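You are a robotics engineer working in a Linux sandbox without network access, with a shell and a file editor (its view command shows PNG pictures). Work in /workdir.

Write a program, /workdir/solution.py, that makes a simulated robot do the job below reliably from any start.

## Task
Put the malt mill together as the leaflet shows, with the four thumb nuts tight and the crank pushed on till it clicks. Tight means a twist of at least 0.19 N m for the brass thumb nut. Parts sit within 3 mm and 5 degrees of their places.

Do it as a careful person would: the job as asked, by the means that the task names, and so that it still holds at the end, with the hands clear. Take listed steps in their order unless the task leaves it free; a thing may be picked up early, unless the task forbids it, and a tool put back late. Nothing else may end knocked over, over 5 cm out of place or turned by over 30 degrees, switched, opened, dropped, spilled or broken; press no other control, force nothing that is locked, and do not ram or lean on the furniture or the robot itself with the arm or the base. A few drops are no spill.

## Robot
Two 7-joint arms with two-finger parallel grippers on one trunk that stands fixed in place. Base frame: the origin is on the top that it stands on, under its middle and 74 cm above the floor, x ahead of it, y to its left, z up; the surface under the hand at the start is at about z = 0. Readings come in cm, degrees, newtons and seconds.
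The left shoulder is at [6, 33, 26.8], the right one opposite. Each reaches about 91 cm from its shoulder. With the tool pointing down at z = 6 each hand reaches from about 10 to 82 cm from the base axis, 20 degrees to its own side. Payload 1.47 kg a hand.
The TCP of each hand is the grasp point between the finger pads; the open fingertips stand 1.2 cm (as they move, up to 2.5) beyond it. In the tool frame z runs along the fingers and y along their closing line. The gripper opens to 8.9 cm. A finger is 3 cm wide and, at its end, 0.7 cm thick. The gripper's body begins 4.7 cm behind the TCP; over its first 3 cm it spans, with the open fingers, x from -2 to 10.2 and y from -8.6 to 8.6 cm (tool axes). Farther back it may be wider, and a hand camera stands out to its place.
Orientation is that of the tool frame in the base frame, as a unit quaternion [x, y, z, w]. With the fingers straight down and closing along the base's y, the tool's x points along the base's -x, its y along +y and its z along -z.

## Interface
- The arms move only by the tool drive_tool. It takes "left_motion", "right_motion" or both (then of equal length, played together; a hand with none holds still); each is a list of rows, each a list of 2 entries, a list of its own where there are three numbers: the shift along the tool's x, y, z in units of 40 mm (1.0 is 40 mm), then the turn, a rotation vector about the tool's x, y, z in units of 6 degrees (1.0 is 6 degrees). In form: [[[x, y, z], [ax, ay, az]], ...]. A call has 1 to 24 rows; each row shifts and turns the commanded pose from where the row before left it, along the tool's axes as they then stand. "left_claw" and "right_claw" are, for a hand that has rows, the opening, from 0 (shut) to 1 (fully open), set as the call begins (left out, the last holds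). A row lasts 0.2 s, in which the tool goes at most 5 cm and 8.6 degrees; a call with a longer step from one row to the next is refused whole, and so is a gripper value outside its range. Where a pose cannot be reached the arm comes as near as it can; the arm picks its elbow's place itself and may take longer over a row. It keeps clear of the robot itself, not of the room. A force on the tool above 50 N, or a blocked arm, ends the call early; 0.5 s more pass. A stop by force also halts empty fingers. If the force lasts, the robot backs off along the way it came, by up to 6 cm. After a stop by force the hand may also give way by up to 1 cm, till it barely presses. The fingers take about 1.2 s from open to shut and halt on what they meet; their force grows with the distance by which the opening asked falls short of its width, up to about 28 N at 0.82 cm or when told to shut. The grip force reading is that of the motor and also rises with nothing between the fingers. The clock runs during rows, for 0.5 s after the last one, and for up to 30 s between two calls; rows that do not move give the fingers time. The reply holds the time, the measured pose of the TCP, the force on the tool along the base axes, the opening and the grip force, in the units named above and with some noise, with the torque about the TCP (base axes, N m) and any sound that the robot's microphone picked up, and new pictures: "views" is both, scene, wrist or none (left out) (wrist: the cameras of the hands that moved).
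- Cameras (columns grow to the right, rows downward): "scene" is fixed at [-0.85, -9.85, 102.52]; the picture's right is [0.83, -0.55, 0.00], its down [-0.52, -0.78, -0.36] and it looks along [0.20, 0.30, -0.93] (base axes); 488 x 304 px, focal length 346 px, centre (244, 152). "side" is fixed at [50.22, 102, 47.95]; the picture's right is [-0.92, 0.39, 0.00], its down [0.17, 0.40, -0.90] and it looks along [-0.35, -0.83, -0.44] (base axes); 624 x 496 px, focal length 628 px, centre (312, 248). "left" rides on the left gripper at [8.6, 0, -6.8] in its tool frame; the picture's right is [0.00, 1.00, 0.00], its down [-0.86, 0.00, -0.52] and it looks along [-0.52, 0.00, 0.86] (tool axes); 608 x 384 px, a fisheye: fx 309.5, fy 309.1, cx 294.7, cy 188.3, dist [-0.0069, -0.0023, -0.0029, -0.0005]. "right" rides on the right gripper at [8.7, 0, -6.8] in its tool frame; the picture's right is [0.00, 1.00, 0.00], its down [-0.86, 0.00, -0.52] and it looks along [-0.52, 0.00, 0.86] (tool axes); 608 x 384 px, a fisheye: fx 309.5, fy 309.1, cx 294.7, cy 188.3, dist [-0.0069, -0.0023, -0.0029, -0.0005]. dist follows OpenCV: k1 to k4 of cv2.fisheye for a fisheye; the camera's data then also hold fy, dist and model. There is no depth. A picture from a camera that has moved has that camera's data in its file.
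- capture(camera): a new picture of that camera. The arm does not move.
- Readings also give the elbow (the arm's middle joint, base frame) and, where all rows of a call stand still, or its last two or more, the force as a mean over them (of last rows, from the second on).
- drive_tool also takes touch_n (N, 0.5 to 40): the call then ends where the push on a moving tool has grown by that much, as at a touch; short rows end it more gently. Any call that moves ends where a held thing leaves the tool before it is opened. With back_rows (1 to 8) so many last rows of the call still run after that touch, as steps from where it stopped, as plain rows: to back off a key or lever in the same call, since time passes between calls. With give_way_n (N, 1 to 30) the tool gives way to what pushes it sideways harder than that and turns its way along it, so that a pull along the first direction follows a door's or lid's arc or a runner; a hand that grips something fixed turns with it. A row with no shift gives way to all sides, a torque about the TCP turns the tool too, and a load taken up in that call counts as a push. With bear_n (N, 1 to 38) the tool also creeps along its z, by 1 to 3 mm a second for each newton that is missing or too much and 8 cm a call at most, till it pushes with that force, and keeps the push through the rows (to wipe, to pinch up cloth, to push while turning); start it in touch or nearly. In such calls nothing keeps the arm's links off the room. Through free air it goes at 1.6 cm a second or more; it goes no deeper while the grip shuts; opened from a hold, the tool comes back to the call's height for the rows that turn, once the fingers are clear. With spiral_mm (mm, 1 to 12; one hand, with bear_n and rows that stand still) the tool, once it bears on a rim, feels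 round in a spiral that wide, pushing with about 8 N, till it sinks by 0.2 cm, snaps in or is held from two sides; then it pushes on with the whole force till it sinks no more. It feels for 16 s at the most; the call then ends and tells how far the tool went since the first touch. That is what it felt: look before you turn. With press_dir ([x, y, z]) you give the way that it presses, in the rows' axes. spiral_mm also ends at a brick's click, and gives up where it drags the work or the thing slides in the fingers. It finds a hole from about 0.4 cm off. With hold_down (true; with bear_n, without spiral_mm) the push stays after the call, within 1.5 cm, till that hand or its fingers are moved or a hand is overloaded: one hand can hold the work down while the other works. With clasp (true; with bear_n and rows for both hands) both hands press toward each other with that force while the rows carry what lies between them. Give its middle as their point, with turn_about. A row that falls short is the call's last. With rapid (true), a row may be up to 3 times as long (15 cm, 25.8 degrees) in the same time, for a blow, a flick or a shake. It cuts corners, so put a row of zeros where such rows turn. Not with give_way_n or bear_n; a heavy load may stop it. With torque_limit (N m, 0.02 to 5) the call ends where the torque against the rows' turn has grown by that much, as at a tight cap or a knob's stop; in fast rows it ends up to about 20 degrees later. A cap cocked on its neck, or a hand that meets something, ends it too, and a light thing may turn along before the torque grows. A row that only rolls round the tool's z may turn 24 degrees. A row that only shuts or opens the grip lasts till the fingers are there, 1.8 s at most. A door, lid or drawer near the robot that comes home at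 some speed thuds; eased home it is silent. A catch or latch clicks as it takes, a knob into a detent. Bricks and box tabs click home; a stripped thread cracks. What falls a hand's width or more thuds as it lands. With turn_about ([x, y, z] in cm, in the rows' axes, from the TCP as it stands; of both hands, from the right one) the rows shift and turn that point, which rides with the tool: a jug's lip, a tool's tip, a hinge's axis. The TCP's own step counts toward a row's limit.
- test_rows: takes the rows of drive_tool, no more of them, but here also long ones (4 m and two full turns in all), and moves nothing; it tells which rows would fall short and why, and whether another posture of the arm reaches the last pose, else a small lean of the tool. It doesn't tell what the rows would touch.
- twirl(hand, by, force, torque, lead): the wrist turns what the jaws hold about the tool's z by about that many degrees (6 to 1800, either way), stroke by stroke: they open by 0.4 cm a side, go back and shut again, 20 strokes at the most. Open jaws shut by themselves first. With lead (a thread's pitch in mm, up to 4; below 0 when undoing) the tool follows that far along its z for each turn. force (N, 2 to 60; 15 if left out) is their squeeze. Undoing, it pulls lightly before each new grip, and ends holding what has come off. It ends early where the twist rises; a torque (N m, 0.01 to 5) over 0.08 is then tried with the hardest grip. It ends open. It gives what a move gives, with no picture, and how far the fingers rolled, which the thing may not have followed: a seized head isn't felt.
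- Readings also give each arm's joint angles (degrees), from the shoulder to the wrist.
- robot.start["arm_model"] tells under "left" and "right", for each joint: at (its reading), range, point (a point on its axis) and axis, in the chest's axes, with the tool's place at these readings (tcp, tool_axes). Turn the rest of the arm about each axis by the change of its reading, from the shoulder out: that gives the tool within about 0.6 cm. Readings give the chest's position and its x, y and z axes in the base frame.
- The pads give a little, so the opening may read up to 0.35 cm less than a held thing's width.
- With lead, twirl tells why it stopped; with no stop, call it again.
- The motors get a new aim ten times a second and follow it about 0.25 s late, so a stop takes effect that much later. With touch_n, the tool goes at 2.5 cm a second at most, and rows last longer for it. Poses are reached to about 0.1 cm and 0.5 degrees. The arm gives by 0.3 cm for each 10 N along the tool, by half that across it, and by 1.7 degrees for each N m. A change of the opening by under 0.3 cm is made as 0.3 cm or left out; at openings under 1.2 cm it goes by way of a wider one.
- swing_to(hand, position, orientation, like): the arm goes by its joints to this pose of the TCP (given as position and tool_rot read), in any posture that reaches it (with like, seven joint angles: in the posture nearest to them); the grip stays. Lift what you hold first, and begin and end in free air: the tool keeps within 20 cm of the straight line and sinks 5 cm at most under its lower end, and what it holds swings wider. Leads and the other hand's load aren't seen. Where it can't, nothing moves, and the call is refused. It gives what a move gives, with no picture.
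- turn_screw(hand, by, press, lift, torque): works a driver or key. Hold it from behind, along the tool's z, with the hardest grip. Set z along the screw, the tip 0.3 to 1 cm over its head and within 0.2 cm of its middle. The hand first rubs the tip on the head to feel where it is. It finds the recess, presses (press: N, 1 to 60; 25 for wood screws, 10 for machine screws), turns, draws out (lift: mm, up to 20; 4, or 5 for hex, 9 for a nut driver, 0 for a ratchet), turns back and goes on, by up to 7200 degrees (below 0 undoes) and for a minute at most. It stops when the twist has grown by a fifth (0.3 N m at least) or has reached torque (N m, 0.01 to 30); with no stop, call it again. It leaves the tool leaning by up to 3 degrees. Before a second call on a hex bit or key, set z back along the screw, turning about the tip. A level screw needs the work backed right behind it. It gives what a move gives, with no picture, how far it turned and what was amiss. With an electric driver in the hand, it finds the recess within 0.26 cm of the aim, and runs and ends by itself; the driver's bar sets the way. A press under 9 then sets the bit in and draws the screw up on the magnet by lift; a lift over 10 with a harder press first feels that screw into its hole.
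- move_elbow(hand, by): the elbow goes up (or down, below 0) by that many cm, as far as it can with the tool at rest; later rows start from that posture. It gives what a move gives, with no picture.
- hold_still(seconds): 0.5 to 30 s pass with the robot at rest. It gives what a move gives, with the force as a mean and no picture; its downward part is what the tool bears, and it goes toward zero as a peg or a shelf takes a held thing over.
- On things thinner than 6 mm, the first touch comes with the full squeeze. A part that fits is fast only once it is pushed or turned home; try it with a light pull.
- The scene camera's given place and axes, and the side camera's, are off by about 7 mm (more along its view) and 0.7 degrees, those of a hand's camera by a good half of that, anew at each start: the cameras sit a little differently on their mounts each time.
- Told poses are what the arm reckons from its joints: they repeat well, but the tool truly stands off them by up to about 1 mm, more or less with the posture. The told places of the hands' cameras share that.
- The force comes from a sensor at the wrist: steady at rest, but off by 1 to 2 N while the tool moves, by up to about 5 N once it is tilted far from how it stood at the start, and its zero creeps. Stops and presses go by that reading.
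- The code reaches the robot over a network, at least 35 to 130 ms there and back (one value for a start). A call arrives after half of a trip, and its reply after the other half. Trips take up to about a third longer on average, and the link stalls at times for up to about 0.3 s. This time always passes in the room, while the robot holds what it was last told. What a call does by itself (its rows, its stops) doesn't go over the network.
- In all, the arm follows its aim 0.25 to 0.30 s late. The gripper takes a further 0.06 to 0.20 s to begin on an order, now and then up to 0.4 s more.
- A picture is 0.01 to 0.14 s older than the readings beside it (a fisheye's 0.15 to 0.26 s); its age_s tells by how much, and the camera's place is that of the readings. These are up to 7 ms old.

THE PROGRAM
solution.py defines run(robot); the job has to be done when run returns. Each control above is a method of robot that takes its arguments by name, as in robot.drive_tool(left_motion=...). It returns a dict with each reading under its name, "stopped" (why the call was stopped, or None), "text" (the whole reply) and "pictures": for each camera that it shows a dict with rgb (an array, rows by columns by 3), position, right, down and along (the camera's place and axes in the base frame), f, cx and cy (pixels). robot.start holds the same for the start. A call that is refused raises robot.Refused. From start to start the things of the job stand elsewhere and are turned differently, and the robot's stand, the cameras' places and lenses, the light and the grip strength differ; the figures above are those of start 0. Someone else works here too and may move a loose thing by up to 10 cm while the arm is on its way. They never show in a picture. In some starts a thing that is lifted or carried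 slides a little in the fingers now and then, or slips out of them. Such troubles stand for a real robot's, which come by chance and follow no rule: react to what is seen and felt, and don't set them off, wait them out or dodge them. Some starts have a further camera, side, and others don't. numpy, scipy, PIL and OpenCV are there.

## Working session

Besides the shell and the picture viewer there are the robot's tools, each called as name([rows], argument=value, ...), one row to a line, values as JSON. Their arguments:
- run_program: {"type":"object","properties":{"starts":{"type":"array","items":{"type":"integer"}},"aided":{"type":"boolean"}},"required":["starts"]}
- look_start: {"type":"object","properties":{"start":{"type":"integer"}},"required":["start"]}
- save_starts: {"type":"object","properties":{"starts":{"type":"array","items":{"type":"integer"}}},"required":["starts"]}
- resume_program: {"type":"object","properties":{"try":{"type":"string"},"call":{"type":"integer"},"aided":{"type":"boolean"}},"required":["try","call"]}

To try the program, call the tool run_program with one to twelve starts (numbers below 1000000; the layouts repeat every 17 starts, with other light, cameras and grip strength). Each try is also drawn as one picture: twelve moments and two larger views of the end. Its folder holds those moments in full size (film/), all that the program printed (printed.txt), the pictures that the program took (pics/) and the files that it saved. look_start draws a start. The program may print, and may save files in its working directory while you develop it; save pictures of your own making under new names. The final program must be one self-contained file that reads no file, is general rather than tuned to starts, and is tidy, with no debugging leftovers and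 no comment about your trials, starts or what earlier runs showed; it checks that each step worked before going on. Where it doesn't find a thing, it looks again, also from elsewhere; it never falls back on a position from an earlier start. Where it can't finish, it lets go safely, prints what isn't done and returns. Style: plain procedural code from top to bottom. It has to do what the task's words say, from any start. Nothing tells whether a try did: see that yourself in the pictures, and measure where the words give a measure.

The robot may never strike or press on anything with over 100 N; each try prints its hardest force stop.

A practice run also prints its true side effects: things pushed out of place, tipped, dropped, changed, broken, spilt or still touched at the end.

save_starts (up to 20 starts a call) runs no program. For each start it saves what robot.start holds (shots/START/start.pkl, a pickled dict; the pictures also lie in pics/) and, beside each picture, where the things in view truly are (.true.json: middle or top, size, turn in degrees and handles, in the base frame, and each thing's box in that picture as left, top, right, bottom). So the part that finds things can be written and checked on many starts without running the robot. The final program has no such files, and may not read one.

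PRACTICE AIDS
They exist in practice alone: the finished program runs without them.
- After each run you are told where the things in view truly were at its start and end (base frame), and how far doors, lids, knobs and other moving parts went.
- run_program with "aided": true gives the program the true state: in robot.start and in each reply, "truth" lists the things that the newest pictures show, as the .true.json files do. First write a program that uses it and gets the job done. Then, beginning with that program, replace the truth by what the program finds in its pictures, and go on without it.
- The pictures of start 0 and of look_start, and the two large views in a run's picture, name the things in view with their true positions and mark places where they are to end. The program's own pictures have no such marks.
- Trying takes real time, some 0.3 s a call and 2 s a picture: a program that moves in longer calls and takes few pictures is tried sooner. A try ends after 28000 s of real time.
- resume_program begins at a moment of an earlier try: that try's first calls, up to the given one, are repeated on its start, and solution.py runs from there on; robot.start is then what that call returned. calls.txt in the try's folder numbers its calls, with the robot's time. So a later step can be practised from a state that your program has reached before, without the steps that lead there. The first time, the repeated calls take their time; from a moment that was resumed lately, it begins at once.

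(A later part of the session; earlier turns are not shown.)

```bash
cd /workdir && cat src/c_arm.py src/d_motion.py
```

```text
# ---------------------------------------------------------------- the arms

SHOULDER = {'left': np.array([6, 33, 26.8]), 'right': np.array([6, -33, 26.8])}
JOINT_SIGN = {'left': np.array([-1.0, 1, -1, 1, -1, 1, -1]), 'right': np.ones(7)}
JOINT_OFFSET = np.array([[0, 0, 0], [0, 0, 0], [0, 0, 0], [5.25, 0, 29.3], [-7.75, 0, 34.25], [0, 0, 0], [-7.6, 0, 0]])
JOINT_LOW = np.array([-175.0, -116, -175, -3, -175, -95, -175])
JOINT_HIGH = np.array([175.0, 118, 175, 181, 175, 178, 175])
TOOL_LENGTH = 24.68
FULL_GAP, FINGERTIP_THICKNESS = 8.88, 0.7
PARK = {'left': np.array([-135.0, -10, 60, 105, 8, 85, 0]), 'right': np.array([15.0, -15, 0, 115, 0, 80, 0])}

# Balls that cover the right arm (the left one is its mirror image): link, x, y, z, radius.
ARM_BALLS = np.array(
    [[0, 0, 0, z, 4.9] for z in (-24, -20.5, -17, -13.5, -10, -6)]
    + [[0, 0, -0.5, 0, 5.4], [1, 0, 3.5, 0, 5.2], [1, 0, 7.5, 0, 5.5], [1, 0, 7.5, 5.5, 5.2], [1, 0, 7.5, 11, 5.4],
       [1, 0, 3.5, 11, 5], [1, 0, 0, 11, 5], [1, 0, 0, 16, 4.8], [2, 0.5, 0, 21, 4.8], [2, 3, 0, 26, 4.8],
       [2, 5.25, 0.5, 29.3, 5], [3, 0, -4, 0, 4.8], [3, 0, -7, 0, 5], [3, -4, -7, 4.5, 4.6], [3, -7.75, -7, 9, 5],
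       [3, -7.75, -3, 9, 4.6], [3, -7.75, 0, 9, 4.8], [3, -7.75, 0, 14, 4.6], [3, -7.75, 0, 19, 4.4],
       [4, 0, -3, -12, 3.8], [4, 0, -6.5, -7, 3.5], [4, 0, -6, 0, 4.4], [5, 0, -2, 0, 4], [5, 0, 2.5, 0, 4.4],
       [5, -4, 1, 0, 4.2], [5, -7.6, 0, -1, 4.6], [5, -7.6, 0, 3.5, 4.2]])
TRUNK = slice(0, 14)
WRIST = slice(25, None)


def forward(hand, q):
    """The origins and axes of the seven links and of the tool, for one posture or many."""
    q = np.asarray(q, float) * JOINT_SIGN[hand]
    R = np.broadcast_to(np.eye(3), q.shape[:-1] + (3, 3))
    p = np.broadcast_to(SHOULDER[hand], q.shape[:-1] + (3,))
    origins, axes = [], []
    for joint in range(7):
        p = p + R @ JOINT_OFFSET[joint]
        R = R @ rot(2 - joint % 2, q[..., joint])
        origins.append(p)
        axes.append(R)
    return np.stack(origins + [p + R[..., 2] * TOOL_LENGTH], -2), np.stack(axes + [R @ rot(2, 180)], -3)


def tool_at(hand, q):
    origins, axes = forward(hand, q)
    return pose(origins[7], axes[7])


def joint_room(q):
    return np.minimum(q - JOINT_LOW, JOINT_HIGH - q).min(-1)


def is_usable(Q):
    """Whether postures keep off the joint limits, with the wrist not flipped and the elbow not hanging out sideways."""
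    return (joint_room(Q) > 6) & (abs(Q[..., 4]) < 100) & (Q[..., 5] > -20) & ((Q[..., 1] > -35) | (abs(Q[..., 0]) < 75))


def inverse(hand, T):
    """The usable postures that reach a tool pose, in closed form for a sweep of wrist rolls."""
    q7 = np.arange(-165.0, 166, 2)
    R6 = T[:3, :3] @ rot(2, 180 - q7)
    wrist = T[:3, 3] - R6 @ (JOINT_OFFSET[6] + (0, 0, TOOL_LENGTH)) - SHOULDER[hand]
    upper, fore = JOINT_OFFSET[3], JOINT_OFFSET[4]
    cosine = (norm(wrist) ** 2 - upper @ upper - fore @ fore) / (2 * norm(upper) * norm(fore))
    q4 = np.degrees(np.arctan2(upper[0], upper[2]) - np.arctan2(fore[0], fore[2]) + np.arccos(cosine.clip(-1, 1)))
    in_4, in_6 = rot(1, -q4) @ upper + fore, np.einsum('nji,nj->ni', R6, wrist)
    sine = -in_6[:, 1] / in_4[:, 0]
    real = (abs(cosine) < 0.97) & (abs(sine) < 1)
    q7, R6, q4, in_4, in_6, sine = [np.concatenate([v[real]] * 2) for v in (q7, R6, q4, in_4, in_6, sine)]
    q5 = np.arcsin(sine)
    q5[real.sum():] = np.pi - q5[real.sum():]
    q6 = np.degrees(np.arctan2(in_4[:, 0] * np.cos(q5), in_4[:, 2]) - np.arctan2(in_6[:, 0], in_6[:, 2]))
    q5 = np.degrees(q5)
    R3 = R6 @ rot(1, -q6) @ rot(2, -q5) @ rot(1, -q4)
    shoulder = np.degrees([np.arctan2(R3[:, 1, 2], R3[:, 0, 2]), np.arccos(R3[:, 2, 2].clip(-1, 1)),
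                           np.arctan2(R3[:, 2, 1], -R3[:, 2, 0])])
    Q = np.stack([*shoulder, q4, q5, q6, q7], -1)
    Q = wrap(np.concatenate([Q, Q * (1, -1, 1, 1, 1, 1, 1) + (180, 0, 180, 0, 0, 0, 0)]) * JOINT_SIGN[hand])
    return Q[is_usable(Q)]


def follow(hand, q, goal):
    """The postures that the arm passes through on a straight move, or None if it cannot make it."""
    start = tool_at(hand, q)
    length, angle = apart(start, goal)
    count = int(max(length, angle / 4)) + 1
    path = [np.array(q, float)]
    for share in np.arange(1, count + 1) / count:
        aim, q = between(start, goal, share), path[-1]
        for _ in range(2):
            origins, axes = forward(hand, q)
            spin = axes[np.arange(7), :, 2 - np.arange(7) % 2] * JOINT_SIGN[hand][:, None]
            J = np.c_[np.cross(spin, origins[7] - origins[:7]) / 100, spin].T
            error = np.r_[(aim[:3, 3] - origins[7]) / 100, Rotation.from_matrix(aim[:3, :3] @ axes[7].T).as_rotvec()]
            q = q + np.degrees(J.T @ np.linalg.solve(J @ J.T + 1e-5 * np.eye(6), error))
        if joint_room(q) < min(3, joint_room(path[0])) or abs(q - path[-1]).max() > 12:
            return None
        path.append(q)
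    return np.array(path) if apart(tool_at(hand, path[-1]), goal)[0] < 0.2 else None


def fingertip(gap):
    """How far the fingertips stand beyond the TCP."""
    return np.sqrt(5.5 ** 2 - (gap / 2 - 0.9) ** 2) - 3.0


def gripper_balls(gap):
    """Balls (x, y, z, radius) that cover the gripper, in the tool frame."""
    g, tip = gap / 2, fingertip(gap)
    finger = ([[x, g + 0.35, tip - 0.35, 0.35] for x in (-1.2, -0.4, 0.4, 1.2)]
              + [[x, g + 0.62, tip - back, 0.62] for x in (-0.9, 0, 0.9) for back in (1.6, 2.6, 3.6)]
              + [[x, g + 0.9, tip - 4.7, 1.0] for x in (-0.6, 0.6)]
              + [[0, g + 2.5, tip - 5.9, 0.9], [0, g + 3.9, tip - 7.1, 0.9]])
    flank = [[-1.1, 4.2, -5.8, 1.2], [1.9, 4.2, -5.8, 1.2], [0.3, 2.8, -7.3, 2.8], [0.3, 2.8, -10, 3], [0, 1.8, -13, 3.7],
             [-4.3, 1.2, -10.2, 2.3], [0, 3.9, -16.5, 1.3]]
    side = np.array(finger + flank)
    return np.concatenate([side, side * (1, -1, 1, 1),
                           [[0.3, 0, -7.3, 2.8], [0, 0, -17, 4.0], [8.9, 0, -8.4, 2.1], [5.5, 0, -11.2, 1.2]]])


def robot_balls(hand, Q, carried):
    """The centres (posture, ball, xyz) and the radii of the balls of an arm and its tool."""
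    origins, axes = forward(hand, np.atleast_2d(Q))
    link = np.r_[ARM_BALLS[:, 0].astype(int), np.full(len(carried), 7)]
    balls = np.concatenate([ARM_BALLS[:, 1:] * (1, JOINT_SIGN[hand][0], 1, 1), carried])
    return origins[:, link] + np.einsum('nbij,bj->nbi', axes[:, link], balls[:, :3]), balls[:, 3]


def ball_gap(a, radii_a, b, radii_b):
    """The least gap between two sets of balls, for each posture."""
    square = (a * a).sum(-1)[..., None] + (b * b).sum(-1)[..., None, :] - 2 * a @ np.swapaxes(b, -1, -2)
    return (np.sqrt(np.maximum(square, 0)) - radii_a[:, None] - radii_b).min((-1, -2))


# ---------------------------------------------------------------- readings and free space

def call(job, control, **arguments):
    """Use one of the robot's controls and keep its readings."""
    reply = getattr(job['robot'], control)(**arguments)
    if 'left_position' in reply:
        job['now'] = reply
    return reply


def tool(job, hand):
    now = job['now']
    return pose(now[hand + '_position'], Rotation.from_quat(now[hand + '_tool_rot']).as_matrix())


def joints(job, hand):
    return np.array(job['now'][hand + '_joint angles'])


def gap_of(job, hand):
    return job['now'][hand + '_finger_gap']


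def pose_of(part):
    return part['on']['pose'] @ part['seat'] if part.get('on') else part['pose']


def solids_of(part):
    return moved(pose_of(part), SHAPES[part['kind']]['solids'])


def obstacles(job, but=()):
    """The solids of the room and of all parts that lie in a known place."""
    return np.concatenate([job['room']] + [solids_of(part) for part in job['parts']
                                           if not part.get('hand') and not part.get('lost') and not any(part is other for other in but)])


def lying_parts(job, but):
    return [part for part in job['parts'] if part is not but and not (part.get('hand') or part.get('on') or part.get('lost'))]


def held_by(job, hand):
    return next((part for part in job['parts'] if part.get('hand') == hand), None)


def load_balls(kind, in_hand):
    balls = SHAPES[kind]['balls']
    return np.c_[carry(in_hand, balls[:, :3]), balls[:, 3]]


def tool_balls(job, hand):
    """The balls of a gripper as it stands and of what it holds."""
    balls, part = gripper_balls(gap_of(job, hand)), held_by(job, hand)
    return np.concatenate([balls, load_balls(part['kind'], part['in hand'])]) if part else balls


def room_around(solids, centres, radii):
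    """The least distance of balls from the solids and the table, for each posture."""
    distance = np.minimum(distance_to(solids, centres).min(-1), centres[..., 2] + 0.3)
    return (distance - radii).min(-1)


def arm_room(job, hand, Q, balls, other_q=None):
    """How far an arm's links keep from the room, and the arm with its tool from the robot's own guard zone."""
    other = OTHER[hand]
    centres, radii = robot_balls(hand, Q, balls)
    others, other_radii = robot_balls(other, joints(job, other) if other_q is None else other_q, tool_balls(job, other))
    links = slice(6, len(ARM_BALLS))
    return np.min([room_around(obstacles(job), centres[:, links], radii[links]),
                   ball_gap(centres[:, 6:], radii[6:], others, other_radii) - 1.3,
                   ball_gap(centres[:, WRIST], radii[WRIST], centres[:, TRUNK], radii[TRUNK]) - 1.3], 0)


def awkwardness(hand, Q):
    """A cost that prefers a high elbow, a straight wrist and joints far from their limits."""
    origins, _ = forward(hand, Q)
    return (0.5 * (56 - origins[:, 3, 2]) + 0.03 * abs(Q[:, 4]) + 0.05 * np.maximum(abs(Q[:, 2]) - 80, 0)
            + 0.4 * np.maximum(25 - joint_room(Q), 0) + 0.3 * np.maximum(50 - Q[:, 3], 0) + 0.2 * np.maximum(15 - abs(Q[:, 5]), 0))


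def best_posture(job, hand, poses, balls, other_q=None, need=1.0):
    """The posture at the first pose from which the arm passes best through the others, and its cost."""
    Q = inverse(hand, poses[0])
    if not len(Q):
        return None, np.inf
    room = arm_room(job, hand, Q, balls, other_q)
    cost = awkwardness(hand, Q) + 0.015 * abs(Q - joints(job, hand)).sum(1) + 2 * np.maximum(4 - room, 0)
    cost[room < need] = np.inf
    for _ in range(6):
        k = np.argmin(cost)
        if np.isinf(cost[k]):
            break
        path = Q[k][None]
        for goal in poses[1:]:
            leg = follow(hand, path[-1], goal)
            if leg is None:
                break
            path = np.concatenate([path, leg[1:]])
        else:
            least = arm_room(job, hand, path, balls, other_q).min()
            if least >= need:
                return Q[k], cost[k] + awkwardness(hand, path[-1:])[0] + 2 * max(4 - least, 0)
        cost[abs(Q - Q[k]).max(1) < 25] = np.inf
    return None, np.inf


# ---------------------------------------------------------------- moving

def find_path(job, hand, goal, margin):
    """Postures between which the arm can swing to the goal and keep this margin from everything, or None."""
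    start, balls, solids = joints(job, hand), tool_balls(job, hand), obstacles(job)
    ends = np.array([start, goal])

    def rooms(Q):
        centres, radii = robot_balls(hand, Q, balls)
        return np.array([room_around(solids, centres[:, len(ARM_BALLS):], radii[len(ARM_BALLS):]), arm_room(job, hand, Q, balls)])

    at_ends = rooms(ends)
    at_ends = at_ends - 0.25 * abs(at_ends) - 0.05

    def free(a, b):
        Q = np.linspace(a, b, int(abs(b - a).max() / 2) + 2)
        need = (at_ends[:, None] + 0.05 * norm(Q[:, None] - ends)).min(-1).clip(None, [[max(margin, 1.5)], [margin]])
        return all((rooms(Q[some]) >= need[:, some]).all() for some in (slice(1, None, 6), slice(None)))

    if free(start, goal):
        return [goal]
    for rise in (6, 12, 20):
        lifted = [follow(hand, q, shift(z=rise) @ tool_at(hand, q)) for q in ends]
        a, b = [q if path is None else path[-1] for q, path in zip(ends, lifted)]
        for path in ([start, a, goal], [start, b, goal], [start, a, b, goal]):
            if all(free(*leg) for leg in zip(path, path[1:])):
                return path[1:]
    trees, random = [[[start]], [[goal]]], np.random.default_rng(int(job['now']['t']))
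    top = forward(hand, ends)[0][:, 7, 2].max()
    for attempt in range(int(1200 / margin)):
        aim = start + (goal - start) * random.random(7) + random.normal(0, 15 + attempt * margin / 15, 7)
        T = tool_at(hand, aim)
        if not is_usable(aim) or T[2, 2] > -0.3 or T[2, 3] > top + 5 + attempt * margin / 20:
            continue
        grown = []
        for tree in trees:
            branch = min(tree, key=lambda path: norm(path[-1] - aim))
            for q in (aim, branch[-1] + 25 * unit(aim - branch[-1])):
                if is_usable(q) and free(branch[-1], q):
                    tree.append(branch + [q])
                    grown += [tree[-1]] if q is aim else []
                    break
        if len(grown) == 2:
            rest, path = grown[0] + grown[1][-2::-1], []
            while len(rest) > 1:
                rest = rest[next(k for k in range(len(rest) - 1, 0, -1) if k == 1 or free(rest[0], rest[k])):]
                path.append(rest[0])
            return path
    return None


def swing(job, hand, start, goal):
    """Go straight through joint space. Where the robot will not do that in one swing, go in halves, and glide the shortest."""
    track = forward(hand, np.linspace(start, goal, 12))[0][:, 7]
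    bulge, sag = norm(track - np.linspace(track[0], track[-1], 12)).max(), track[[0, -1], 2].min() - track[:, 2].min()
    T = tool_at(hand, goal)
    if bulge < 12 and sag < 1.5:
        try:
            return not call(job, 'swing_to', hand=hand, position=T[:3, 3].tolist(), like=goal.tolist(),
                            orientation=Rotation.from_matrix(T[:3, :3]).as_quat().tolist())['stopped']
        except job['robot'].Refused:
            if abs(goal - start).max() < 20:
                return follow(hand, joints(job, hand), T) is not None and glide(job, hand, T)
    return swing(job, hand, start, (start + goal) / 2) and swing(job, hand, (start + goal) / 2, goal)


def travel(job, hand, goal):
    path = find_path(job, hand, goal, 3.0) or find_path(job, hand, goal, 1.8) or find_path(job, hand, goal, 0.8)
    if not path:
        raise Stuck(f'no free way for the {hand} arm')
    for q in path:
        if not swing(job, hand, joints(job, hand), q):
            raise Stuck(f'the {hand} arm was stopped on its way')


def motion(hand, rows):
    """Rows of (shift in cm, turn in degrees) along the tool's axes, as the robot takes them."""
    return {hand + '_motion': [[(v[:3] / 4).tolist(), (v[3:] / 6).tolist()] for v in rows]}


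def drive(job, hand, rows, **options):
    return call(job, 'drive_tool', **motion(hand, rows), **options)


def rows_to(job, hand, goal, step):
    start = tool(job, hand)
    length, angle = apart(start, goal)
    count = int(max(length / step, angle / 6)) + 1
    poses = [between(start, goal, k / count) for k in range(count + 1)]
    return [untwist(inv(a) @ b) for a, b in zip(poses, poses[1:])]


def can_reach(job, hand, goal):
    return 'fall short' not in call(job, 'test_rows', **motion(hand, rows_to(job, hand, goal, 2.0)[:24]))['text']


def glide(job, hand, goal, step=2.0, **options):
    """Move the tool along a straight line; tells whether it got there without being stopped."""
    rows = rows_to(job, hand, goal, step)
    for k in range(0, len(rows), 24):
        reply = drive(job, hand, rows[k:k + 24], **options)
        if reply['stopped'] or 'out of reach' in reply['text']:
            return False
    return True


def set_gap(job, hand, gap):
    drive(job, hand, [np.zeros(6)], **{hand + '_claw': float(np.clip(gap / FULL_GAP, 0, 1))})
    return gap_of(job, hand)


def park(job, hand):
    """Swing an arm out of the way; the other one goes first if it bars the way."""
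    if abs(joints(job, hand) - PARK[hand]).max() > 12:
        if not find_path(job, hand, PARK[hand], 0.8):
            travel(job, OTHER[hand], PARK[OTHER[hand]])
        travel(job, hand, PARK[hand])


def tool_room(solids, poses, balls):
    """The least distance of a tool from the solids and the table at these poses."""
    return room_around(solids, np.array([carry(T, balls[:, :3]) for T in poses]), balls[:, 3]).min()


def go_to_any(job, hand, choices):
    """Swing the tool to the handiest of several (pose, penalty) choices in free air."""
    balls, solids = tool_balls(job, hand), obstacles(job)
    reachable = [(*best_posture(job, hand, [T], balls), penalty) for T, penalty in choices if tool_room(solids, [T], balls) > 2]
    reachable = [choice for choice in reachable if choice[0] is not None]
    if not reachable:
        raise Stuck(f'out of reach of the {hand} arm')
    travel(job, hand, min(reachable, key=lambda choice: choice[1] + choice[2])[0])
```

```bash
cd /workdir && cat src/e_sight.py && sed -n 1,200p src/f_find.py
```

```text
# ---------------------------------------------------------------- fitting the parts to pictures

MOUNT = shift(8.65, 0, -6.8) @ turn(1, -31.1) @ turn(2, 90)
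BINS = 8


def new_view(picture, hand, T, gap):
    """A wrist picture with the tool pose and finger gap at which it was taken."""
    image = cv2.GaussianBlur(np.sqrt(picture['rgb'].astype(np.float32) + 8), (0, 0), 0.6)
    slope = norm(image[:, 2:] - image[:, :-2]) / 2
    return {'picture': picture, 'image': image, 'grain': float(np.percentile(slope, 30)) + 0.005, 'hand': hand, 'tool': T, 'gap': gap}


def look(job, hand):
    reply = drive(job, hand, [np.zeros(6)], views='wrist')
    return new_view(reply['pictures'][hand], hand, tool(job, hand), gap_of(job, hand))


def camera_of(job, view):
    return view['tool'] @ job['mount'][view['hand']]


def project(job, view, points):
    """Pixel positions of points in the base frame."""
    lens, seen = view['picture'], carry(inv(camera_of(job, view)), points)
    radius = np.hypot(seen[..., 0], seen[..., 1]) + 1e-9
    angle = np.arctan2(radius, seen[..., 2])
    bent = np.where(angle < 1.25, angle * np.polyval([*lens['dist'][::-1], 1], angle ** 2), 9) / radius
    return np.stack([lens['cx'] + lens['f'] * bent * seen[..., 0], lens['cy'] + lens['fy'] * bent * seen[..., 1]], -1)


def in_picture(view, pixels, margin=4):
    rows, columns = view['image'].shape[:2]
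    return (abs(pixels[..., 0] - columns / 2) < columns / 2 - margin) & (abs(pixels[..., 1] - rows / 2) < rows / 2 - margin)


def sample(image, pixels):
    return cv2.remap(image, pixels.astype(np.float32), None, cv2.INTER_LINEAR, borderMode=cv2.BORDER_REPLICATE)


def finger_solids(gap):
    g, tip = gap / 2, fingertip(gap)
    profiles = [[(0, 0.1), (0.85, 0.1), (0.85, -1.2), (0, -1.2)], [(0, -0.9), (1.4, -0.9), (1.4, -4.2), (0, -4.2)],
                [(-0.3, -3.9), (1.7, -3.9), (4.8, -6.9), (4.8, -12), (-0.9, -12)]]
    return np.array([hull([(x, s * (g + y), tip + z) for x in both(1.6) for y, z in profile]) for profile in profiles for s in SIDES])


def place_in(view, part):
    """Where a part is when a picture is taken."""
    if part.get('on'):
        return place_in(view, part['on']) @ part['seat']
    return view['tool'] @ part['in hand'] if part.get('hand') == view['hand'] else part['pose']


def screens(job, view):
    """All that can stand between a camera and what it looks at."""
    columns = [rod((6, y, 0), (6, y, 32), 4.9) for y in (-33, 33)]
    return np.concatenate([moved(view['tool'], finger_solids(view['gap'])), columns, ROOM[3:]]
                          + [moved(place_in(view, part), SHAPES[part['kind']]['solids']) for part in job['parts']
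                             if part.get('hand') in (None, view['hand']) and not part.get('lost')])


def outline(job, view, part, solids):
    """The visible edge points of a part and of what is mounted on it, their pixels and their normals in the picture."""
    members = [part] + [other for other in job['parts'] if other.get('on') is part]
    edges = np.concatenate([moved_edges(place_in(view, member), SHAPES[member['kind']]['edges']) for member in members])
    eye = camera_of(job, view)[:3, 3]
    across = np.cross(edges[:, 3:6], unit(edges[:, :3] - eye))
    points = edges[:, :3] + edges[:, 6:] * unit(across)
    pixels = project(job, view, points)
    keep = in_picture(view, pixels) & (norm(across) > 0.3)
    keep[keep] = ~hidden(solids, eye, points[keep])
    tangent = unit(project(job, view, points[keep] + 0.01 * edges[keep, 3:6]) - pixels[keep])
    return points[keep], pixels[keep], tangent[:, ::-1] * (1, -1)


def edges_near(view, pixels, normals, reach):
    """Along each normal, the offsets of the picture's edges and how clear each is (0 to 1)."""
    steps = np.arange(-reach - 2, reach + 3.0)
    line_of = pixels[:, None] + steps[:, None] * normals[:, None]
    tangent = (normals[:, ::-1] * (-1, 1))[:, None]
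    before, middle, after = [sample(view['image'], line_of + k * tangent) for k in (-1.3, 0, 1.3)]
    profile = (before + middle + after) / 3
    slope = norm(profile[:, 2:] - profile[:, :-2]) / 2
    aslant = norm(after - before)[:, 2:-2] / 2.6
    left, peak, right = slope[:, :-2], slope[:, 1:-1], slope[:, 2:]
    strongest = cv2.dilate(slope, np.ones((1, 7), np.uint8))[:, 1:-1]
    real = (peak > left) & (peak >= right) & (peak > 0.35 * strongest) & (peak > 1.3 * aslant)
    offsets = steps[2:-2] + np.where(real, 0.5 * (right - left) / np.maximum(2 * peak - left - right, 1e-6), 0)
    return offsets, real * peak ** 2 / (peak ** 2 + (3 * view['grain']) ** 2)


def lever(T, points, pull):
    """How far points move along the given pulls for each component of a twist of the pose T."""
    local = pull @ T[:3, :3]
    return np.c_[local, np.radians(np.cross(carry(inv(T), points), local))]


def pivot_of(part):
    """The frame in which a part's pose is unsure: its own, or the finger pads' while it is held."""
    return inv(part['in hand']) @ shift(z=1.7) if part.get('hand') else np.eye(4)


def refine(job, views, loose, mount_spread=None, blurs=(3.0, 1.8, 1.1, 0.8)):
    """Fit poses to the pictures. loose lists (part, spread), the spread being how unsure each component of its twist is."""
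    unknowns = [(part, 'in hand' if part.get('hand') else 'pose', pivot_of(part), spread) for part, spread in loose]
    if mount_spread is not None:
        unknowns += [(job['mount'], hand, np.eye(4), mount_spread) for hand in HANDS]
    priors = [holder[key] for holder, key, _, _ in unknowns]
    stiffness = np.concatenate([unknown[3] for unknown in unknowns]).astype(float) ** -2
    strain = np.zeros(len(stiffness))
    for blur in blurs:
        found = []
        for view in views:
            solids = screens(job, view)
            for k, (part, _) in enumerate(loose):
                points, pixels, normals = outline(job, view, part, solids)
                if len(points) < 8:
                    continue
                pull = ((project(job, view, points[:, None] + 0.01 * np.eye(3)) - pixels[:, None]) * normals[:, None]).sum(-1) / 0.01
                J = np.zeros((len(points), len(unknowns), 6))
                J[:, k] = lever(place_in(view, part) @ unknowns[k][2], points, pull)
                if mount_spread is not None:
                    J[:, len(loose) + HANDS.index(view['hand'])] = -lever(camera_of(job, view), points, pull)
                found.append((J.reshape(len(points), -1), *edges_near(view, pixels, normals, int(2.5 * blur) + 2)))
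        if not found:
            return
        J, offsets, clear = [np.concatenate(column) for column in zip(*found)]
        step = np.zeros(len(strain))
        for _ in range(5):
            likely = clear * np.exp(-0.5 * ((offsets - (J @ step)[:, None]) / blur) ** 2)
            total = likely.sum(1) + 1e-9
            weighted = J.T * total / (total + 0.3) / (1.5 * blur) ** 2
            step = np.linalg.solve(weighted @ J + np.diag(stiffness), weighted @ ((likely * offsets).sum(1) / total) - stiffness * strain)
        strain += step
        for (holder, key, pivot, _), prior, change in zip(unknowns, priors, strain.reshape(-1, 6)):
            holder[key] = prior @ pivot @ twist(change) @ inv(pivot)


def match(job, view, part, blur=1.0):
    """How well a part's visible edges agree with a picture (0 to 1), and how many were tried."""
    _, pixels, normals = outline(job, view, part, screens(job, view))
    if len(pixels) < 8:
        return 0.0, 0
    offsets, clear = edges_near(view, pixels, normals, int(3 * blur) + 1)
    return (clear * np.exp(-0.5 * (offsets / blur) ** 2)).max(1).mean(), len(pixels)


def edge_maps(image, grain):
    """For each of BINS directions of the normal, measured from the first axis, how clear an edge each pixel is."""
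    down, across = np.gradient(image, axis=(0, 1))
    dd, da, aa = (down * down).sum(-1), (down * across).sum(-1), (across * across).sum(-1)
    angles = np.arange(BINS) * np.pi / BINS
    slopes = [np.sqrt(np.maximum(dd * c * c + 2 * da * c * s + aa * s * s, 0)) for c, s in zip(np.cos(angles), np.sin(angles))]
    return [(np.maximum(slopes[k] - slopes[k - BINS // 2], 0) / (slopes[k] + 4 * grain)).astype(np.float32) for k in range(BINS)]


def combinations(*ranges):
    return np.stack(np.meshgrid(*ranges), -1).reshape(-1, len(ranges)).astype(float)


def edge_scores(job, view, outlines, normals):
    """Roughly how well each of many outlines, all with about these normals, lies on the edges of a picture."""
    if 'edges' not in view:
        view['edges'] = np.array([cv2.GaussianBlur(cv2.dilate(layer, np.ones((3, 3))), (0, 0), 1.5)
                                  for layer in edge_maps(view['image'], view['grain'])])
    pixels = project(job, view, outlines).round().astype(int)
    inside, bins = in_picture(view, pixels), np.round(np.arctan2(*normals.T) * BINS / np.pi).astype(int) % BINS
    return (view['edges'][bins, pixels[..., 1] * inside, pixels[..., 0] * inside] * inside).sum(1) / max(len(bins), 1)


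def search(job, view, part, spread, twists):
    """Fit a part to a picture from where it is thought to be and from the likeliest of many twists; gives the match."""
    key, pivot = 'in hand' if part.get('hand') else 'pose', pivot_of(part)
    prior, origin = part[key], place_in(view, part) @ pivot
    points, _, normals = outline(job, view, part, screens(job, view))
    starts = [np.zeros(6)]
    if len(points) >= 8:
        scores = []
        for some in np.array_split(twists, len(twists) // 1000 + 1):
            turned = carry(inv(origin), points) @ Rotation.from_rotvec(-some[:, 3:], degrees=True).as_matrix()
            scores.append(edge_scores(job, view, carry(origin, turned + some[:, None, :3]), normals))
        scores = np.concatenate(scores)
        for _ in range(4):
            starts.append(twists[scores.argmax()])
            scores[norm((twists - starts[-1]) / (0.35, 0.35, 0.35, 7, 7, 7)) < 1] = 0
    fits = []
    for start in starts:
        part[key] = prior @ pivot @ twist(start) @ inv(pivot)
        refine(job, [view], [(part, spread)])
        score, count = match(job, view, part)
        fits.append(((score - 0.3 - 0.03 * start.any()) * count, score, part[key]))
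    _, score, part[key] = max(fits, key=lambda fit: fit[0])
    return score


# ---------------------------------------------------------------- finding the parts
# Pictures are mapped onto a level grid at the height of a part's top. There the part is a flat
# pattern of edges and colours, which is tried at every place and yaw.

CELL = 0.25
TABLE = np.array([[-12.0, -34.0], [66.0, 72.0]])


def spots(xs, ys, colour):
    return [(x, y, colour) for x in xs for y in ys]


def pattern(height, period, edges, colours):
    """The top height, the yaw after which the pattern repeats, and its edges and coloured spots."""
    return {'height': height, 'period': period, 'edges': np.concatenate(edges), 'colours': colours}


def flat(*corners):
    return np.concatenate([line((*a, 0), (*b, 0), step=0.7) for a, b in zip(corners, corners[1:])])


BEAM_OUTLINE = [rectangle(both(0.8), both(6.2), 0, 0.7)] + [ring((0, s * STUD_Y, 0), 2, 0.36, 4) for s in SIDES]
BEAM_SPOTS = ((-0.3, 0.3), (-5.7, -3.9, -2.7, 0, 2.7, 3.9, 5.7))
PATTERNS = {
    'leaflet': pattern(0, 360, [flat((0, -21), (0, 21))] + [flat((0, 21 * s), (1.5, 21 * s)) for s in SIDES],
                       spots([1], range(-20, 21, 2), 'paper') + spots([-1], range(-20, 21, 2), 'mat')
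                       + spots([0.3, 0.6, 0.9], (-23, -22, 22, 23), 'mat')),
    'frame': pattern(PLATE_TOP, 180, [rectangle(both(0.8, s * PLATE_X), both(6.2), 0, 0.7) for s in SIDES],
                     spots((-6, 6), range(-4, 5), 'grey') + spots((-3, 0, 3), (-2, 0, 2), 'wood')),
    'cradle': pattern(2.3, 180, [rectangle(both(0.5, s * 5.9), both(6), 0, 0.7) for s in SIDES],
                      spots((-5.9, 5.9), (-5, -2, -1, 0, 1, 2, 5), 'wood')
                      + spots((-3, 0, 3), [0], 'wood') + spots((-8, 8), (-1, 1), 'mat')),
    'drive': pattern(2.2, 360, [rectangle(both(5), both(1.5), 0, 0.7), rectangle((-8.8, -5), both(0.5), 0, 0.7),
                                rectangle((5, SHAFT_END), both(0.5), 0, 0.5)],
                     spots((-8, -3, 3, 9.3, 9.6, 9.9, 10.2, 10.5, 10.8), [0], 'grey')),
    'idler': pattern(2.2, 180, [rectangle(both(5), both(1.5), 0, 0.7)] + [rectangle(both(1.9, 6.9 * s), both(0.5), 0, 0.7) for s in SIDES],
                     spots((-8, -3, 0, 3, 8), [0], 'grey') + spots((-10.2, 10.2), [0], 'mat')),
    'hopper': pattern(10, 180, [rectangle(both(8.4), both(6.3), 0, 0.7)], spots((-6, -3, 0, 3, 6), (-4.5, 4.5), 'grey')),
    'crank': pattern(1.3, 360, [rectangle((0, 2.4), both(1.2), 0, 0.5), flat((1.6, 1.2), (1.6, 8.4)), flat((2.3, 1.2), (2.3, 6.2)),
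                                rectangle((2.3, 9.2), both(1.2, CRANK_THROW), 0, 0.7)],
                     spots((3, 4.4, 5.8, 7.2, 8.6), (6.9, 7.9), 'red')
                     + spots((0.6, 1.8), (-0.5, 0.5), 'black') + spots([2], (2, 3.5, 5), 'black')),
    'block': pattern(2.2, 180, BEAM_OUTLINE, spots(*BEAM_SPOTS, 'brass')),
    'bar': pattern(1.6, 180, BEAM_OUTLINE, spots(*BEAM_SPOTS, 'black') + spots((-3.5, 3.5), (-4, 0, 4), 'mat')),
    'nut': pattern(1.7, 1, [ring((0, 0, 0), 2, 1.27, 20), ring((0, 0, 0), 2, 0.31, 4)],
                   spots((-0.6, 0.6), (-0.6, 0.6), 'brass') + spots((-0.85, 0.85), [0], 'brass') + spots((-2, 2), (-2, 2), 'mat')),
}


def ramp(value, low, high):
    return np.clip((value - low) / (high - low), 0, 1)


def grid(area, height, cell):
    xs, ys = [np.arange(low + cell / 2, high, cell) for low, high in area.T]
    return np.stack([*np.meshgrid(xs, ys, indexing='ij'), np.full((len(xs), len(ys)), height)], -1)


def tints(image):
    """Logarithmic warmth, redness and brightness of the square roots of RGB values."""
    red, green, blue = np.moveaxis(2 * np.log(image), -1, 0)
    return np.stack([red - blue, red - green, green], -1)


def mat_tints(job, view):
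    """The tints of the mat: the commonest bluish colour on the table."""
    pixels = project(job, view, grid(np.array([[0, -34], [50, 58]]), 0, 1.0))
    seen = tints(sample(view['image'], pixels)[in_picture(view, pixels)])
    seen = seen[seen[:, 2] > np.percentile(seen[:, 2], 20)]
    return np.median(seen[seen[:, 0] <= np.percentile(seen[:, 0], 45)], 0)


def colours_of(job, view, image):
    warm, red, bright = np.moveaxis(tints(image) - mat_tints(job, view), -1, 0)
    plain, dark = 1 - ramp(red, 0.65, 0.9), ramp(-bright, 0.25, 0.6) * (1 - ramp(warm, 0.55, 0.75))
    sheen = ramp(warm, 0.1, 0.17) * (1 - ramp(warm, 0.28, 0.4)) * (1 - ramp(bright, 0.45, 0.7))
    return {'mat': (1 - ramp(warm, 0.1, 0.22)) * ramp(bright, -1.1, -0.7), 'red': ramp(red, 0.6, 0.9),
            'brass': np.maximum(ramp(warm, 0.6, 0.95), ramp(warm, 0.2, 0.35) * ramp(bright, 0.45, 0.7)) * plain,
            'wood': ramp(warm, 0.45, 0.65) * plain, 'black': np.maximum(dark, sheen),
            'grey': ramp(warm, 0.08, 0.18) * (1 - ramp(warm, 0.45, 0.6)), 'paper': ramp(warm, 0.15, 0.28) * ramp(bright, 0, 0.2)}


def level_maps(job, views, area, height):
    """Edge and colour maps of a level, averaged over the pictures in which each cell is in sight."""
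    points, sums, count = grid(area, height, CELL), {}, 0
    coarse = points[2::4, 2::4]
    for view in views:
        pixels = project(job, view, points)
        eye = camera_of(job, view)[:3, 3]
        clear = ~hidden(screens(job, view), eye, coarse.reshape(-1, 3) - (0, 0, 0.2)).reshape(coarse.shape[:2])
        weight = in_picture(view, pixels) * cv2.resize(clear.astype(np.float32), points.shape[1::-1])
        weight = (weight * ((eye[2] - height) / norm(points - eye)) ** 3).astype(np.float32)
        image = sample(view['image'], pixels)
        for name, layer in [*enumerate(edge_maps(image, view['grain'])), *colours_of(job, view, image).items()]:
            sums[name] = sums.get(name, 0) + weight * layer
        count = count + weight
    return {name: (layer / (count + 0.05)).astype(np.float32) for name, layer in sums.items()}


def candidates(job, views, kind, count):
    """The poses on the mat at which a kind of part fits the pictures best."""
    plan = PATTERNS[kind]
    pad = int(norm(plan['edges'][:, :2]).max() / CELL) + 12
    maps = level_maps(job, views, TABLE + np.array([[-1], [1]]) * pad * CELL, plan['height'])
    rows, columns = np.array(maps[0].shape) - 2 * pad

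    def mean_of(points, names):
        cells = np.round(points / CELL).astype(int) + pad
        return sum(maps[name][r:r + rows, c:c + columns] for (r, c), name in zip(cells, names)) / len(names)

    yaws = np.arange(-12, 12.1, 1) if kind == 'leaflet' else np.arange(0, plan['period'], 3)
    best, best_yaw = np.zeros((rows, columns)), np.zeros((rows, columns))
    for yaw in yaws:
        R = rot(2, yaw)[:2, :2]
        normals = np.degrees(np.arctan2(plan['edges'][:, 4], plan['edges'][:, 3])) + yaw + 90
        edges = mean_of(plan['edges'][:, :2] @ R.T, np.round(normals * BINS / 180).astype(int) % BINS)
        colours = mean_of(np.array([spot[:2] for spot in plan['colours']]) @ R.T, [spot[2] for spot in plan['colours']])
        score = edges * (colours + 0.1)
        best_yaw[score > best] = yaw
        best = np.maximum(best, score)
    found, height = [], plan['height'] if kind in ROLLERS else SHAPES[kind]['rest']
    for _ in range(count):
        r, c = np.unravel_index(best.argmax(), best.shape)
        found.append((best[r, c], shift(*(TABLE[0] + (np.array([r, c]) + 0.5) * CELL), height) @ turn(2, best_yaw[r, c])))
        best[max(r - 7, 0):r + 8, max(c - 7, 0):c + 8] = 0
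    return found


LYING, DROPPED, PROPPED = (0.5, 0.5, 0.04, 0.15, 0.15, 3), (0.5, 0.5, 0.25, 2, 2, 4), (0.7, 0.7, 0.5, 7, 7, 5)
LIFTS = (0, 0.9, 1.9)
TUMBLES = np.random.default_rng(0).uniform(-1, 1, (12000, 6)) * (2, 2, 1.5, 22, 22, 15)


def belief(job, views, part):
    """How well a part matches the pictures that show it, the near ones counting most."""
    scores, counts = np.array([match(job, view, part) for view in views]).T
    weights = counts / np.array([norm(camera_of(job, view)[:3, 3] - place_in(view, part)[:3, 3]) for view in views]) ** 2
    return scores @ weights / (weights.sum() + 1e-9)


def overlaps(job, part):
    """Whether a part would lie inside something else."""
    balls = SHAPES[part['kind']]['balls']
    others = [solids_of(other) for other in job['parts'] if other is not part and not other.get('lost') and not other.get('hand')
              and not (other['kind'] == 'cradle' and part['kind'] in ROLLERS)]
    return (distance_to(np.concatenate([ROOM[3:]] + others), carry(part['pose'], balls[:, :3])) < 0.4 * balls[:, 3:]).any()


def find(job, views, kind):
    """Look for the lost parts of a kind in these pictures."""
    missing = [part for part in job['parts'] if part['kind'] == kind and part.get('lost')]
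    rated, trial = [], missing[0]
    last_seen = trial['pose']
    found = [(score, T) for score, T in candidates(job, views, kind, 40) if not overlaps(job, {'kind': kind, 'pose': T})]
    for score, T in found[:3 + 4 * len(missing)]:
        if score > max(0.15, 0.4 * found[0][0]):
            trial.update(pose=T, lost=False)
            refine(job, views, [(trial, (0.5, 0.5, 0.5, 1, 1, 3) if kind in ROLLERS else LYING)], blurs=(2.5, 1.5, 1.0))
            rated.append((score, belief(job, views, trial), trial['pose']))
    trial.update(pose=last_seen, lost=True)
    for score, fit, T in sorted(rated, key=lambda rating: -rating[0] * rating[1]):
        if missing and fit > (0.3 if kind in FIXTURES else 0.5) and not overlaps(job, {'kind': kind, 'pose': T}):
            missing.pop(0).update(pose=T, lost=False)


def exposure(job, views, part):
    """How fully these pictures show a part (0 to 1): neither hidden by other things nor cut off by their borders."""
    seen = sum(len(outline(job, view, part, screens(job, view))[0]) for view in views)
    in_sight = sum(len(outline(job, view, part, solids_of(part))[0]) for view in views)
    return seen / max(in_sight, 0.25 * len(views) * len(SHAPES[part['kind']]['edges']))


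def guesses(job, views, part, area, lift):
    """(score, pose) for each yaw of a part that lies as it does now, at a height above the mat."""
    own, colours = SHAPES[part['kind']], {spot[2] for spot in PATTERNS[part['name']]['colours']} - {'mat'}
    balls = own['balls'][:, :3]
    height = balls[-1, 2] + own['rest'] + lift
    cells = grid(area, height, CELL)[level_maps(job, views, area, height)[PATTERNS[part['name']]['colours'][0][2]] > 0.4]
    things = obstacles(job)[len(job['room']):]
    cells = cells[(distance_to(things, cells).min(1) > 0) & (cells[:, 1] < job['mat end'] + 3 + height)]
    if lift and part['kind'] not in ROLLERS:
        cells = cells[distance_to(things, cells * (1, 1, 0) + (0, 0, lift / 2)).min(1) < norm(balls - balls[-1]).max() + 1]
    cells = np.random.default_rng(0).permutation(cells)[:1500]
    if not len(cells):
        return []
    painted = [np.max([layer for name, layer in colours_of(job, view, view['image']).items() if name in colours], 0).astype(np.float32)
               for view in views]
    middle, rated = np.median(cells, 0), []
    offsets = (cells - middle)[:, None]
    for yaw in range(0, 1 if part['kind'] in ('nut', 'overturned nut') else 360, 10 if part['name'] == 'nut' else 5):
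        part['pose'] = shift(*middle) @ turn(2, yaw) @ shift(*-balls[-1])
        inside = carry(part['pose'], balls[::len(balls) // 16 + 1]) + offsets
        colour = np.mean([sample(paint, project(job, view, inside)).mean(1) for view, paint in zip(views, painted)], 0)
        likely, scores = colour >= 0.6 * colour.max(), 0
        for view in views:
            points, _, normals = outline(job, view, part, solids_of(part))
            some = slice(None, None, len(points) // 120 + 1)
            scores = scores + edge_scores(job, view, points[some] + offsets[likely], normals[some]) * (colour[likely] + 0.3)
        rated.append((scores.max(), shift(*offsets[likely][scores.argmax(), 0]) @ part['pose']))
    return rated
```

```bash
cd /workdir && sed -n 201,400p src/f_find.py
```

```text
def identify(job, views, part, area):
    """Look for a lost part in an area, whichever way up it lies; gives the match, and leaves the part in its likeliest pose.

    Near other things it is also looked for above the mat, since it may lie on them or lean against them."""
    name = part['name']
    fits = [(0, name, part['pose'])]
    for part['kind'], lift in itertools.product([name] + [kind for kind in FALLEN if FALLEN[kind][0] == name], LIFTS):
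        rated = sorted(guesses(job, views, part, area, lift), key=lambda guess: -guess[0])
        for rank in range(4):
            if not rated:
                break
            T = rated[0][1]
            part.update(pose=T, lost=False)
            for view in views if name in ('hopper', 'crank') and lift == LIFTS[1] and rank < 2 else ():
                search(job, view, part, PROPPED, TUMBLES)
            refine(job, views, [(part, PROPPED if lift else DROPPED)])
            credit = ramp(exposure(job, views, part), 0.2, 0.6) * (not overlaps(job, part)) * (0.95 if lift else 1)
            fits.append((credit * belief(job, views, part), part['kind'], part['pose']))
            part['lost'] = True
            rated = [guess for guess in rated if apart(guess[1], T)[1] > 25]
    score, part['kind'], part['pose'] = max(fits, key=lambda fit: fit[0])
    return score


def label_side(job, views, frame):
    """Which long face of the base bears the red label: below zero for -y, above for +y, zero if no picture tells."""
    xs = np.repeat(np.arange(-7.75, 8, 0.5), 4)
    vote = 0
    for view, side in itertools.product(views, SIDES):
        points = carry(frame['pose'], np.c_[xs, np.full(len(xs), 7.55 * side), np.resize((0.5, 0.8, 1.1, 1.4), len(xs))])
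        eye, pixels = camera_of(job, view)[:3, 3], project(job, view, points)
        seen = in_picture(view, pixels) & ~hidden(screens(job, view), eye, points)
        middle, flanks = seen & (abs(xs) < 3.6), seen & (abs(xs) > 4.8)
        sight = eye - points.mean(0)
        pixels_per_cm = side * unit(sight) @ frame['pose'][:3, 1] * view['picture']['f'] / norm(sight)
        if middle.sum() > 30 and flanks.sum() > 15 and pixels_per_cm > 0.8 and match(job, view, frame)[0] > 0.5:
            redness = tints(sample(view['image'], pixels[None]))[0] @ (-1, 2, 0)
            vote += side * pixels_per_cm * np.sign(np.median(redness[middle]) - np.median(redness[flanks]) - 0.09)
    return vote


def mat_end(job, views):
    """The y at which the mat ends and the neighbouring work place begins."""
    area = np.array([[0.0, 52], [56, 72]])
    share = np.percentile(level_maps(job, views, area, 0)['mat'], 75, axis=0)
    return area[0, 1] + CELL * (share > 0.5).sum()


# ---------------------------------------------------------------- looking around

OVERVIEW = {'right': [((30, -10, 0), (180, 135, 225)), ((12, 8, 0), (90, 45, 135)), ((42, 8, 0), (0, -45, 45))],
            'left': [((32, 30, 0), (180, 225, 135)), ((38, 48, 0), (270, 315, 0)), ((14, 50, 0), (270, 225, 315))]}
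SEARCH_SPOTS = combinations((10, 26, 42), np.arange(-24, 57, 16))
SHOVES = combinations(np.arange(-11, 11.1, 0.5), np.arange(-11, 11.1, 0.5), [0], [0], [0], np.arange(-40, 41, 4))

# How high a part can stand, and where things may stand before they have been seen.
TALLEST = {'hopper': 17, 'frame': 15, 'block': 12.5, 'bar': 12.5}
UNSEEN = np.array([box((-5, 99), (-28, 199), (0, 16)),
                   hull([(x, y, z) for x, z in ((42, 0), (55, 28), (70, 28), (70, 0)) for y in (-15, 56)])])


def pictures_of(job, hand, aims, distances, tilts=(20, 5)):
    """Pictures from above of those (target, yaws) aims that an arm can reach; the first distance and tilt are preferred."""
    park(job, OTHER[hand])
    views = []
    for target, yaws in aims:
        choices = [(shift(*target) @ turn(2, yaw) @ turn(1, tilt) @ DOWN @ shift(*-carry(MOUNT, (0, -0.15 * distance, distance))),
                    0.3 * abs(tilt - tilts[0]) + abs(distance - distances[0])) for yaw in yaws for tilt in tilts for distance in distances]
        try:
            go_to_any(job, hand, choices)
        except Stuck:
            continue
        views.append(look(job, hand))
    return views


def pictures_of_frame(job, hand, tilts):
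    """Pictures of the frame from both of its long sides."""
    T = job['frame']['pose']
    aims = [(carry(T, (0, 4 * side, 6)), yaw_of(T) - 90 * side + np.array([0, -30, 30])) for side in SIDES]
    return pictures_of(job, hand, aims, (27, 33), tilts)


def lost_parts(job):
    return [part for part in job['parts'] if part.get('lost') and part['kind'] not in FIXTURES]


def lowest(job, hand):
    """The height of the lowest point of a tool."""
    balls = tool_balls(job, hand)
    return (carry(tool(job, hand), balls[:, :3])[:, 2] - balls[:, 3]).min()


def pictures_of_spot(job, spot, sides, distances, tilts):
    """Pictures of a spot from these sides, each by the handier arm that can take it. The tools keep above whatever is lost."""
    room, views = job['room'], []
    height = max([TALLEST.get(part['name'], 3) for part in lost_parts(job)], default=3)
    for hand in HANDS:
        above = shift(z=height + 3 - lowest(job, hand)) @ tool(job, hand)
        if lowest(job, hand) < height + 2 and follow(hand, joints(job, hand), above) is not None:
            glide(job, hand, above)
        height = min(height, lowest(job, hand) - 2)
    job['room'] = np.array([*room, box(both(99), both(199), (-9, height))])
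    try:
        for side in sides:
            for hand in sorted(HANDS, key=lambda hand: abs(norm(SHOULDER[hand][:2] - spot[:2]) - 35)):
                taken = pictures_of(job, hand, [(spot, side + np.arange(0, 180, 45))], distances, tilts)
                views += taken
                if taken:
                    break
    finally:
        job['room'] = room
    return views


def lose(part):
    """Note that a part has to be looked for."""
    part.update(kind=part['name'], hand=None, lost=True)


def review(job, view):
    """Note as lost each lying part that a picture ought to show well and does not."""
    for part in lying_parts(job, None):
        near = norm(camera_of(job, view)[:3, 3] - part['pose'][:3, 3]) < 48
        if part['kind'] not in FIXTURES and near and exposure(job, [view], part) > 0.7:
            before = part['pose']
            refine(job, [view], [(part, LYING)])
            if match(job, view, part)[0] < 0.3:
                lose(part)
            part['pose'] = before


def recognise(job, view, part, spot):
    """Whether a lost part is seen near a spot in a picture, and again in close pictures from two sides."""
    if part is job['frame']:
        part['lost'] = False
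        return search(job, view, part, LYING, SHOVES) > 0.55
    if identify(job, [view], part, spot + np.array([[-16], [16]])) < (0.4 if part['name'] == 'hopper' else 0.45):
        return False
    middle, reach = carry(part['pose'], SHAPES[part['kind']]['balls'][:, :3].mean(0)), 3 if part['name'] == 'nut' else 12
    close = pictures_of_spot(job, middle, (0, 180), (30, 36) if part['name'] == 'hopper' else (21, 27, 33), (-10, 0, 15))
    enough = 0.63 if part['name'] == 'bar' else 0.56
    return bool(close) and identify(job, close, part, middle[:2] + np.array([[-reach], [reach]])) > enough


def seek(job, place=None):
    """Look over a place, and look for lost parts: twice where the first was last seen, then outwards over the whole mat."""
    def wanted():
        return [part for part in lost_parts(job) if part['searches'] < 2]

    last = wanted()[0]['pose'][:2, 3] if wanted() else place
    if last is None:
        return
    for k, spot in enumerate([last, last, *sorted(SEARCH_SPOTS, key=lambda spot: norm(spot - last))]):
        for view in pictures_of_spot(job, np.r_[spot, 0], [180 * k], (34, 42), (20, 5)):
            review(job, view)
            for part in wanted():
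                before = part['pose']
                if recognise(job, view, part, spot):
                    part.update(lost=False, spread=LYING if part is job['frame'] else DROPPED)
                else:
                    part.update(lost=True, kind=part['name'], pose=before)
        if not wanted():
            return
    for part in wanted():
        part['searches'] += 1


def survey(job):
    """Find all parts and the frame's label side, and learn how the hand cameras sit on their mounts."""
    frame = job['frame']
    views = pictures_of(job, 'right', OVERVIEW['right'], [44]) + pictures_of(job, 'left', OVERVIEW['left'], [44])
    if not views:
        raise Stuck('the arms cannot look at the mat')
    job['mount'] = {hand: MOUNT for hand in HANDS}
    frame.update(pose=candidates(job, views, 'frame', 1)[0][1], lost=False)
    views += pictures_of_frame(job, 'left', (0, 10)) + pictures_of_frame(job, 'right', (0, 10))
    refine(job, views, [(frame, LYING)], (0.3, 0.3, 0.3, 0.4, 0.4, 0.4), blurs=(5, 4, 3, 2, 1.2))
    if belief(job, views, frame) < 0.5:
        frame['lost'] = True
        raise Stuck('the frame is not clearly seen')
    for kind in dict.fromkeys(part['kind'] for part in job['parts'] if part.get('lost')):
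        find(job, views, kind)
    found = [part for part in job['parts'] if not part.get('lost')]
    refine(job, views, [(part, LYING) for part in found if part['kind'] not in FIXTURES],
           (0.2, 0.2, 0.2, 0.3, 0.3, 0.3), blurs=(1.5, 1, 0.8))
    vote = label_side(job, views, frame)
    for hand in HANDS:
        vote = vote or label_side(job, pictures_of_frame(job, hand, (-15, -5)), frame)
    if not vote:
        raise Stuck("the frame's label is not seen")
    frame['pose'] = frame['pose'] @ turn(2, 180 * (vote > 0))
    job['mat end'] = mat_end(job, views)
    leaflet_found = any(part['kind'] == 'leaflet' for part in found)
    job['room'] = np.array([*ROOM, box((-99, 99), (job['mat end'] + 3, 199), (0, 10.5)), *UNSEEN[1 + leaflet_found:]])
    seek(job)
```

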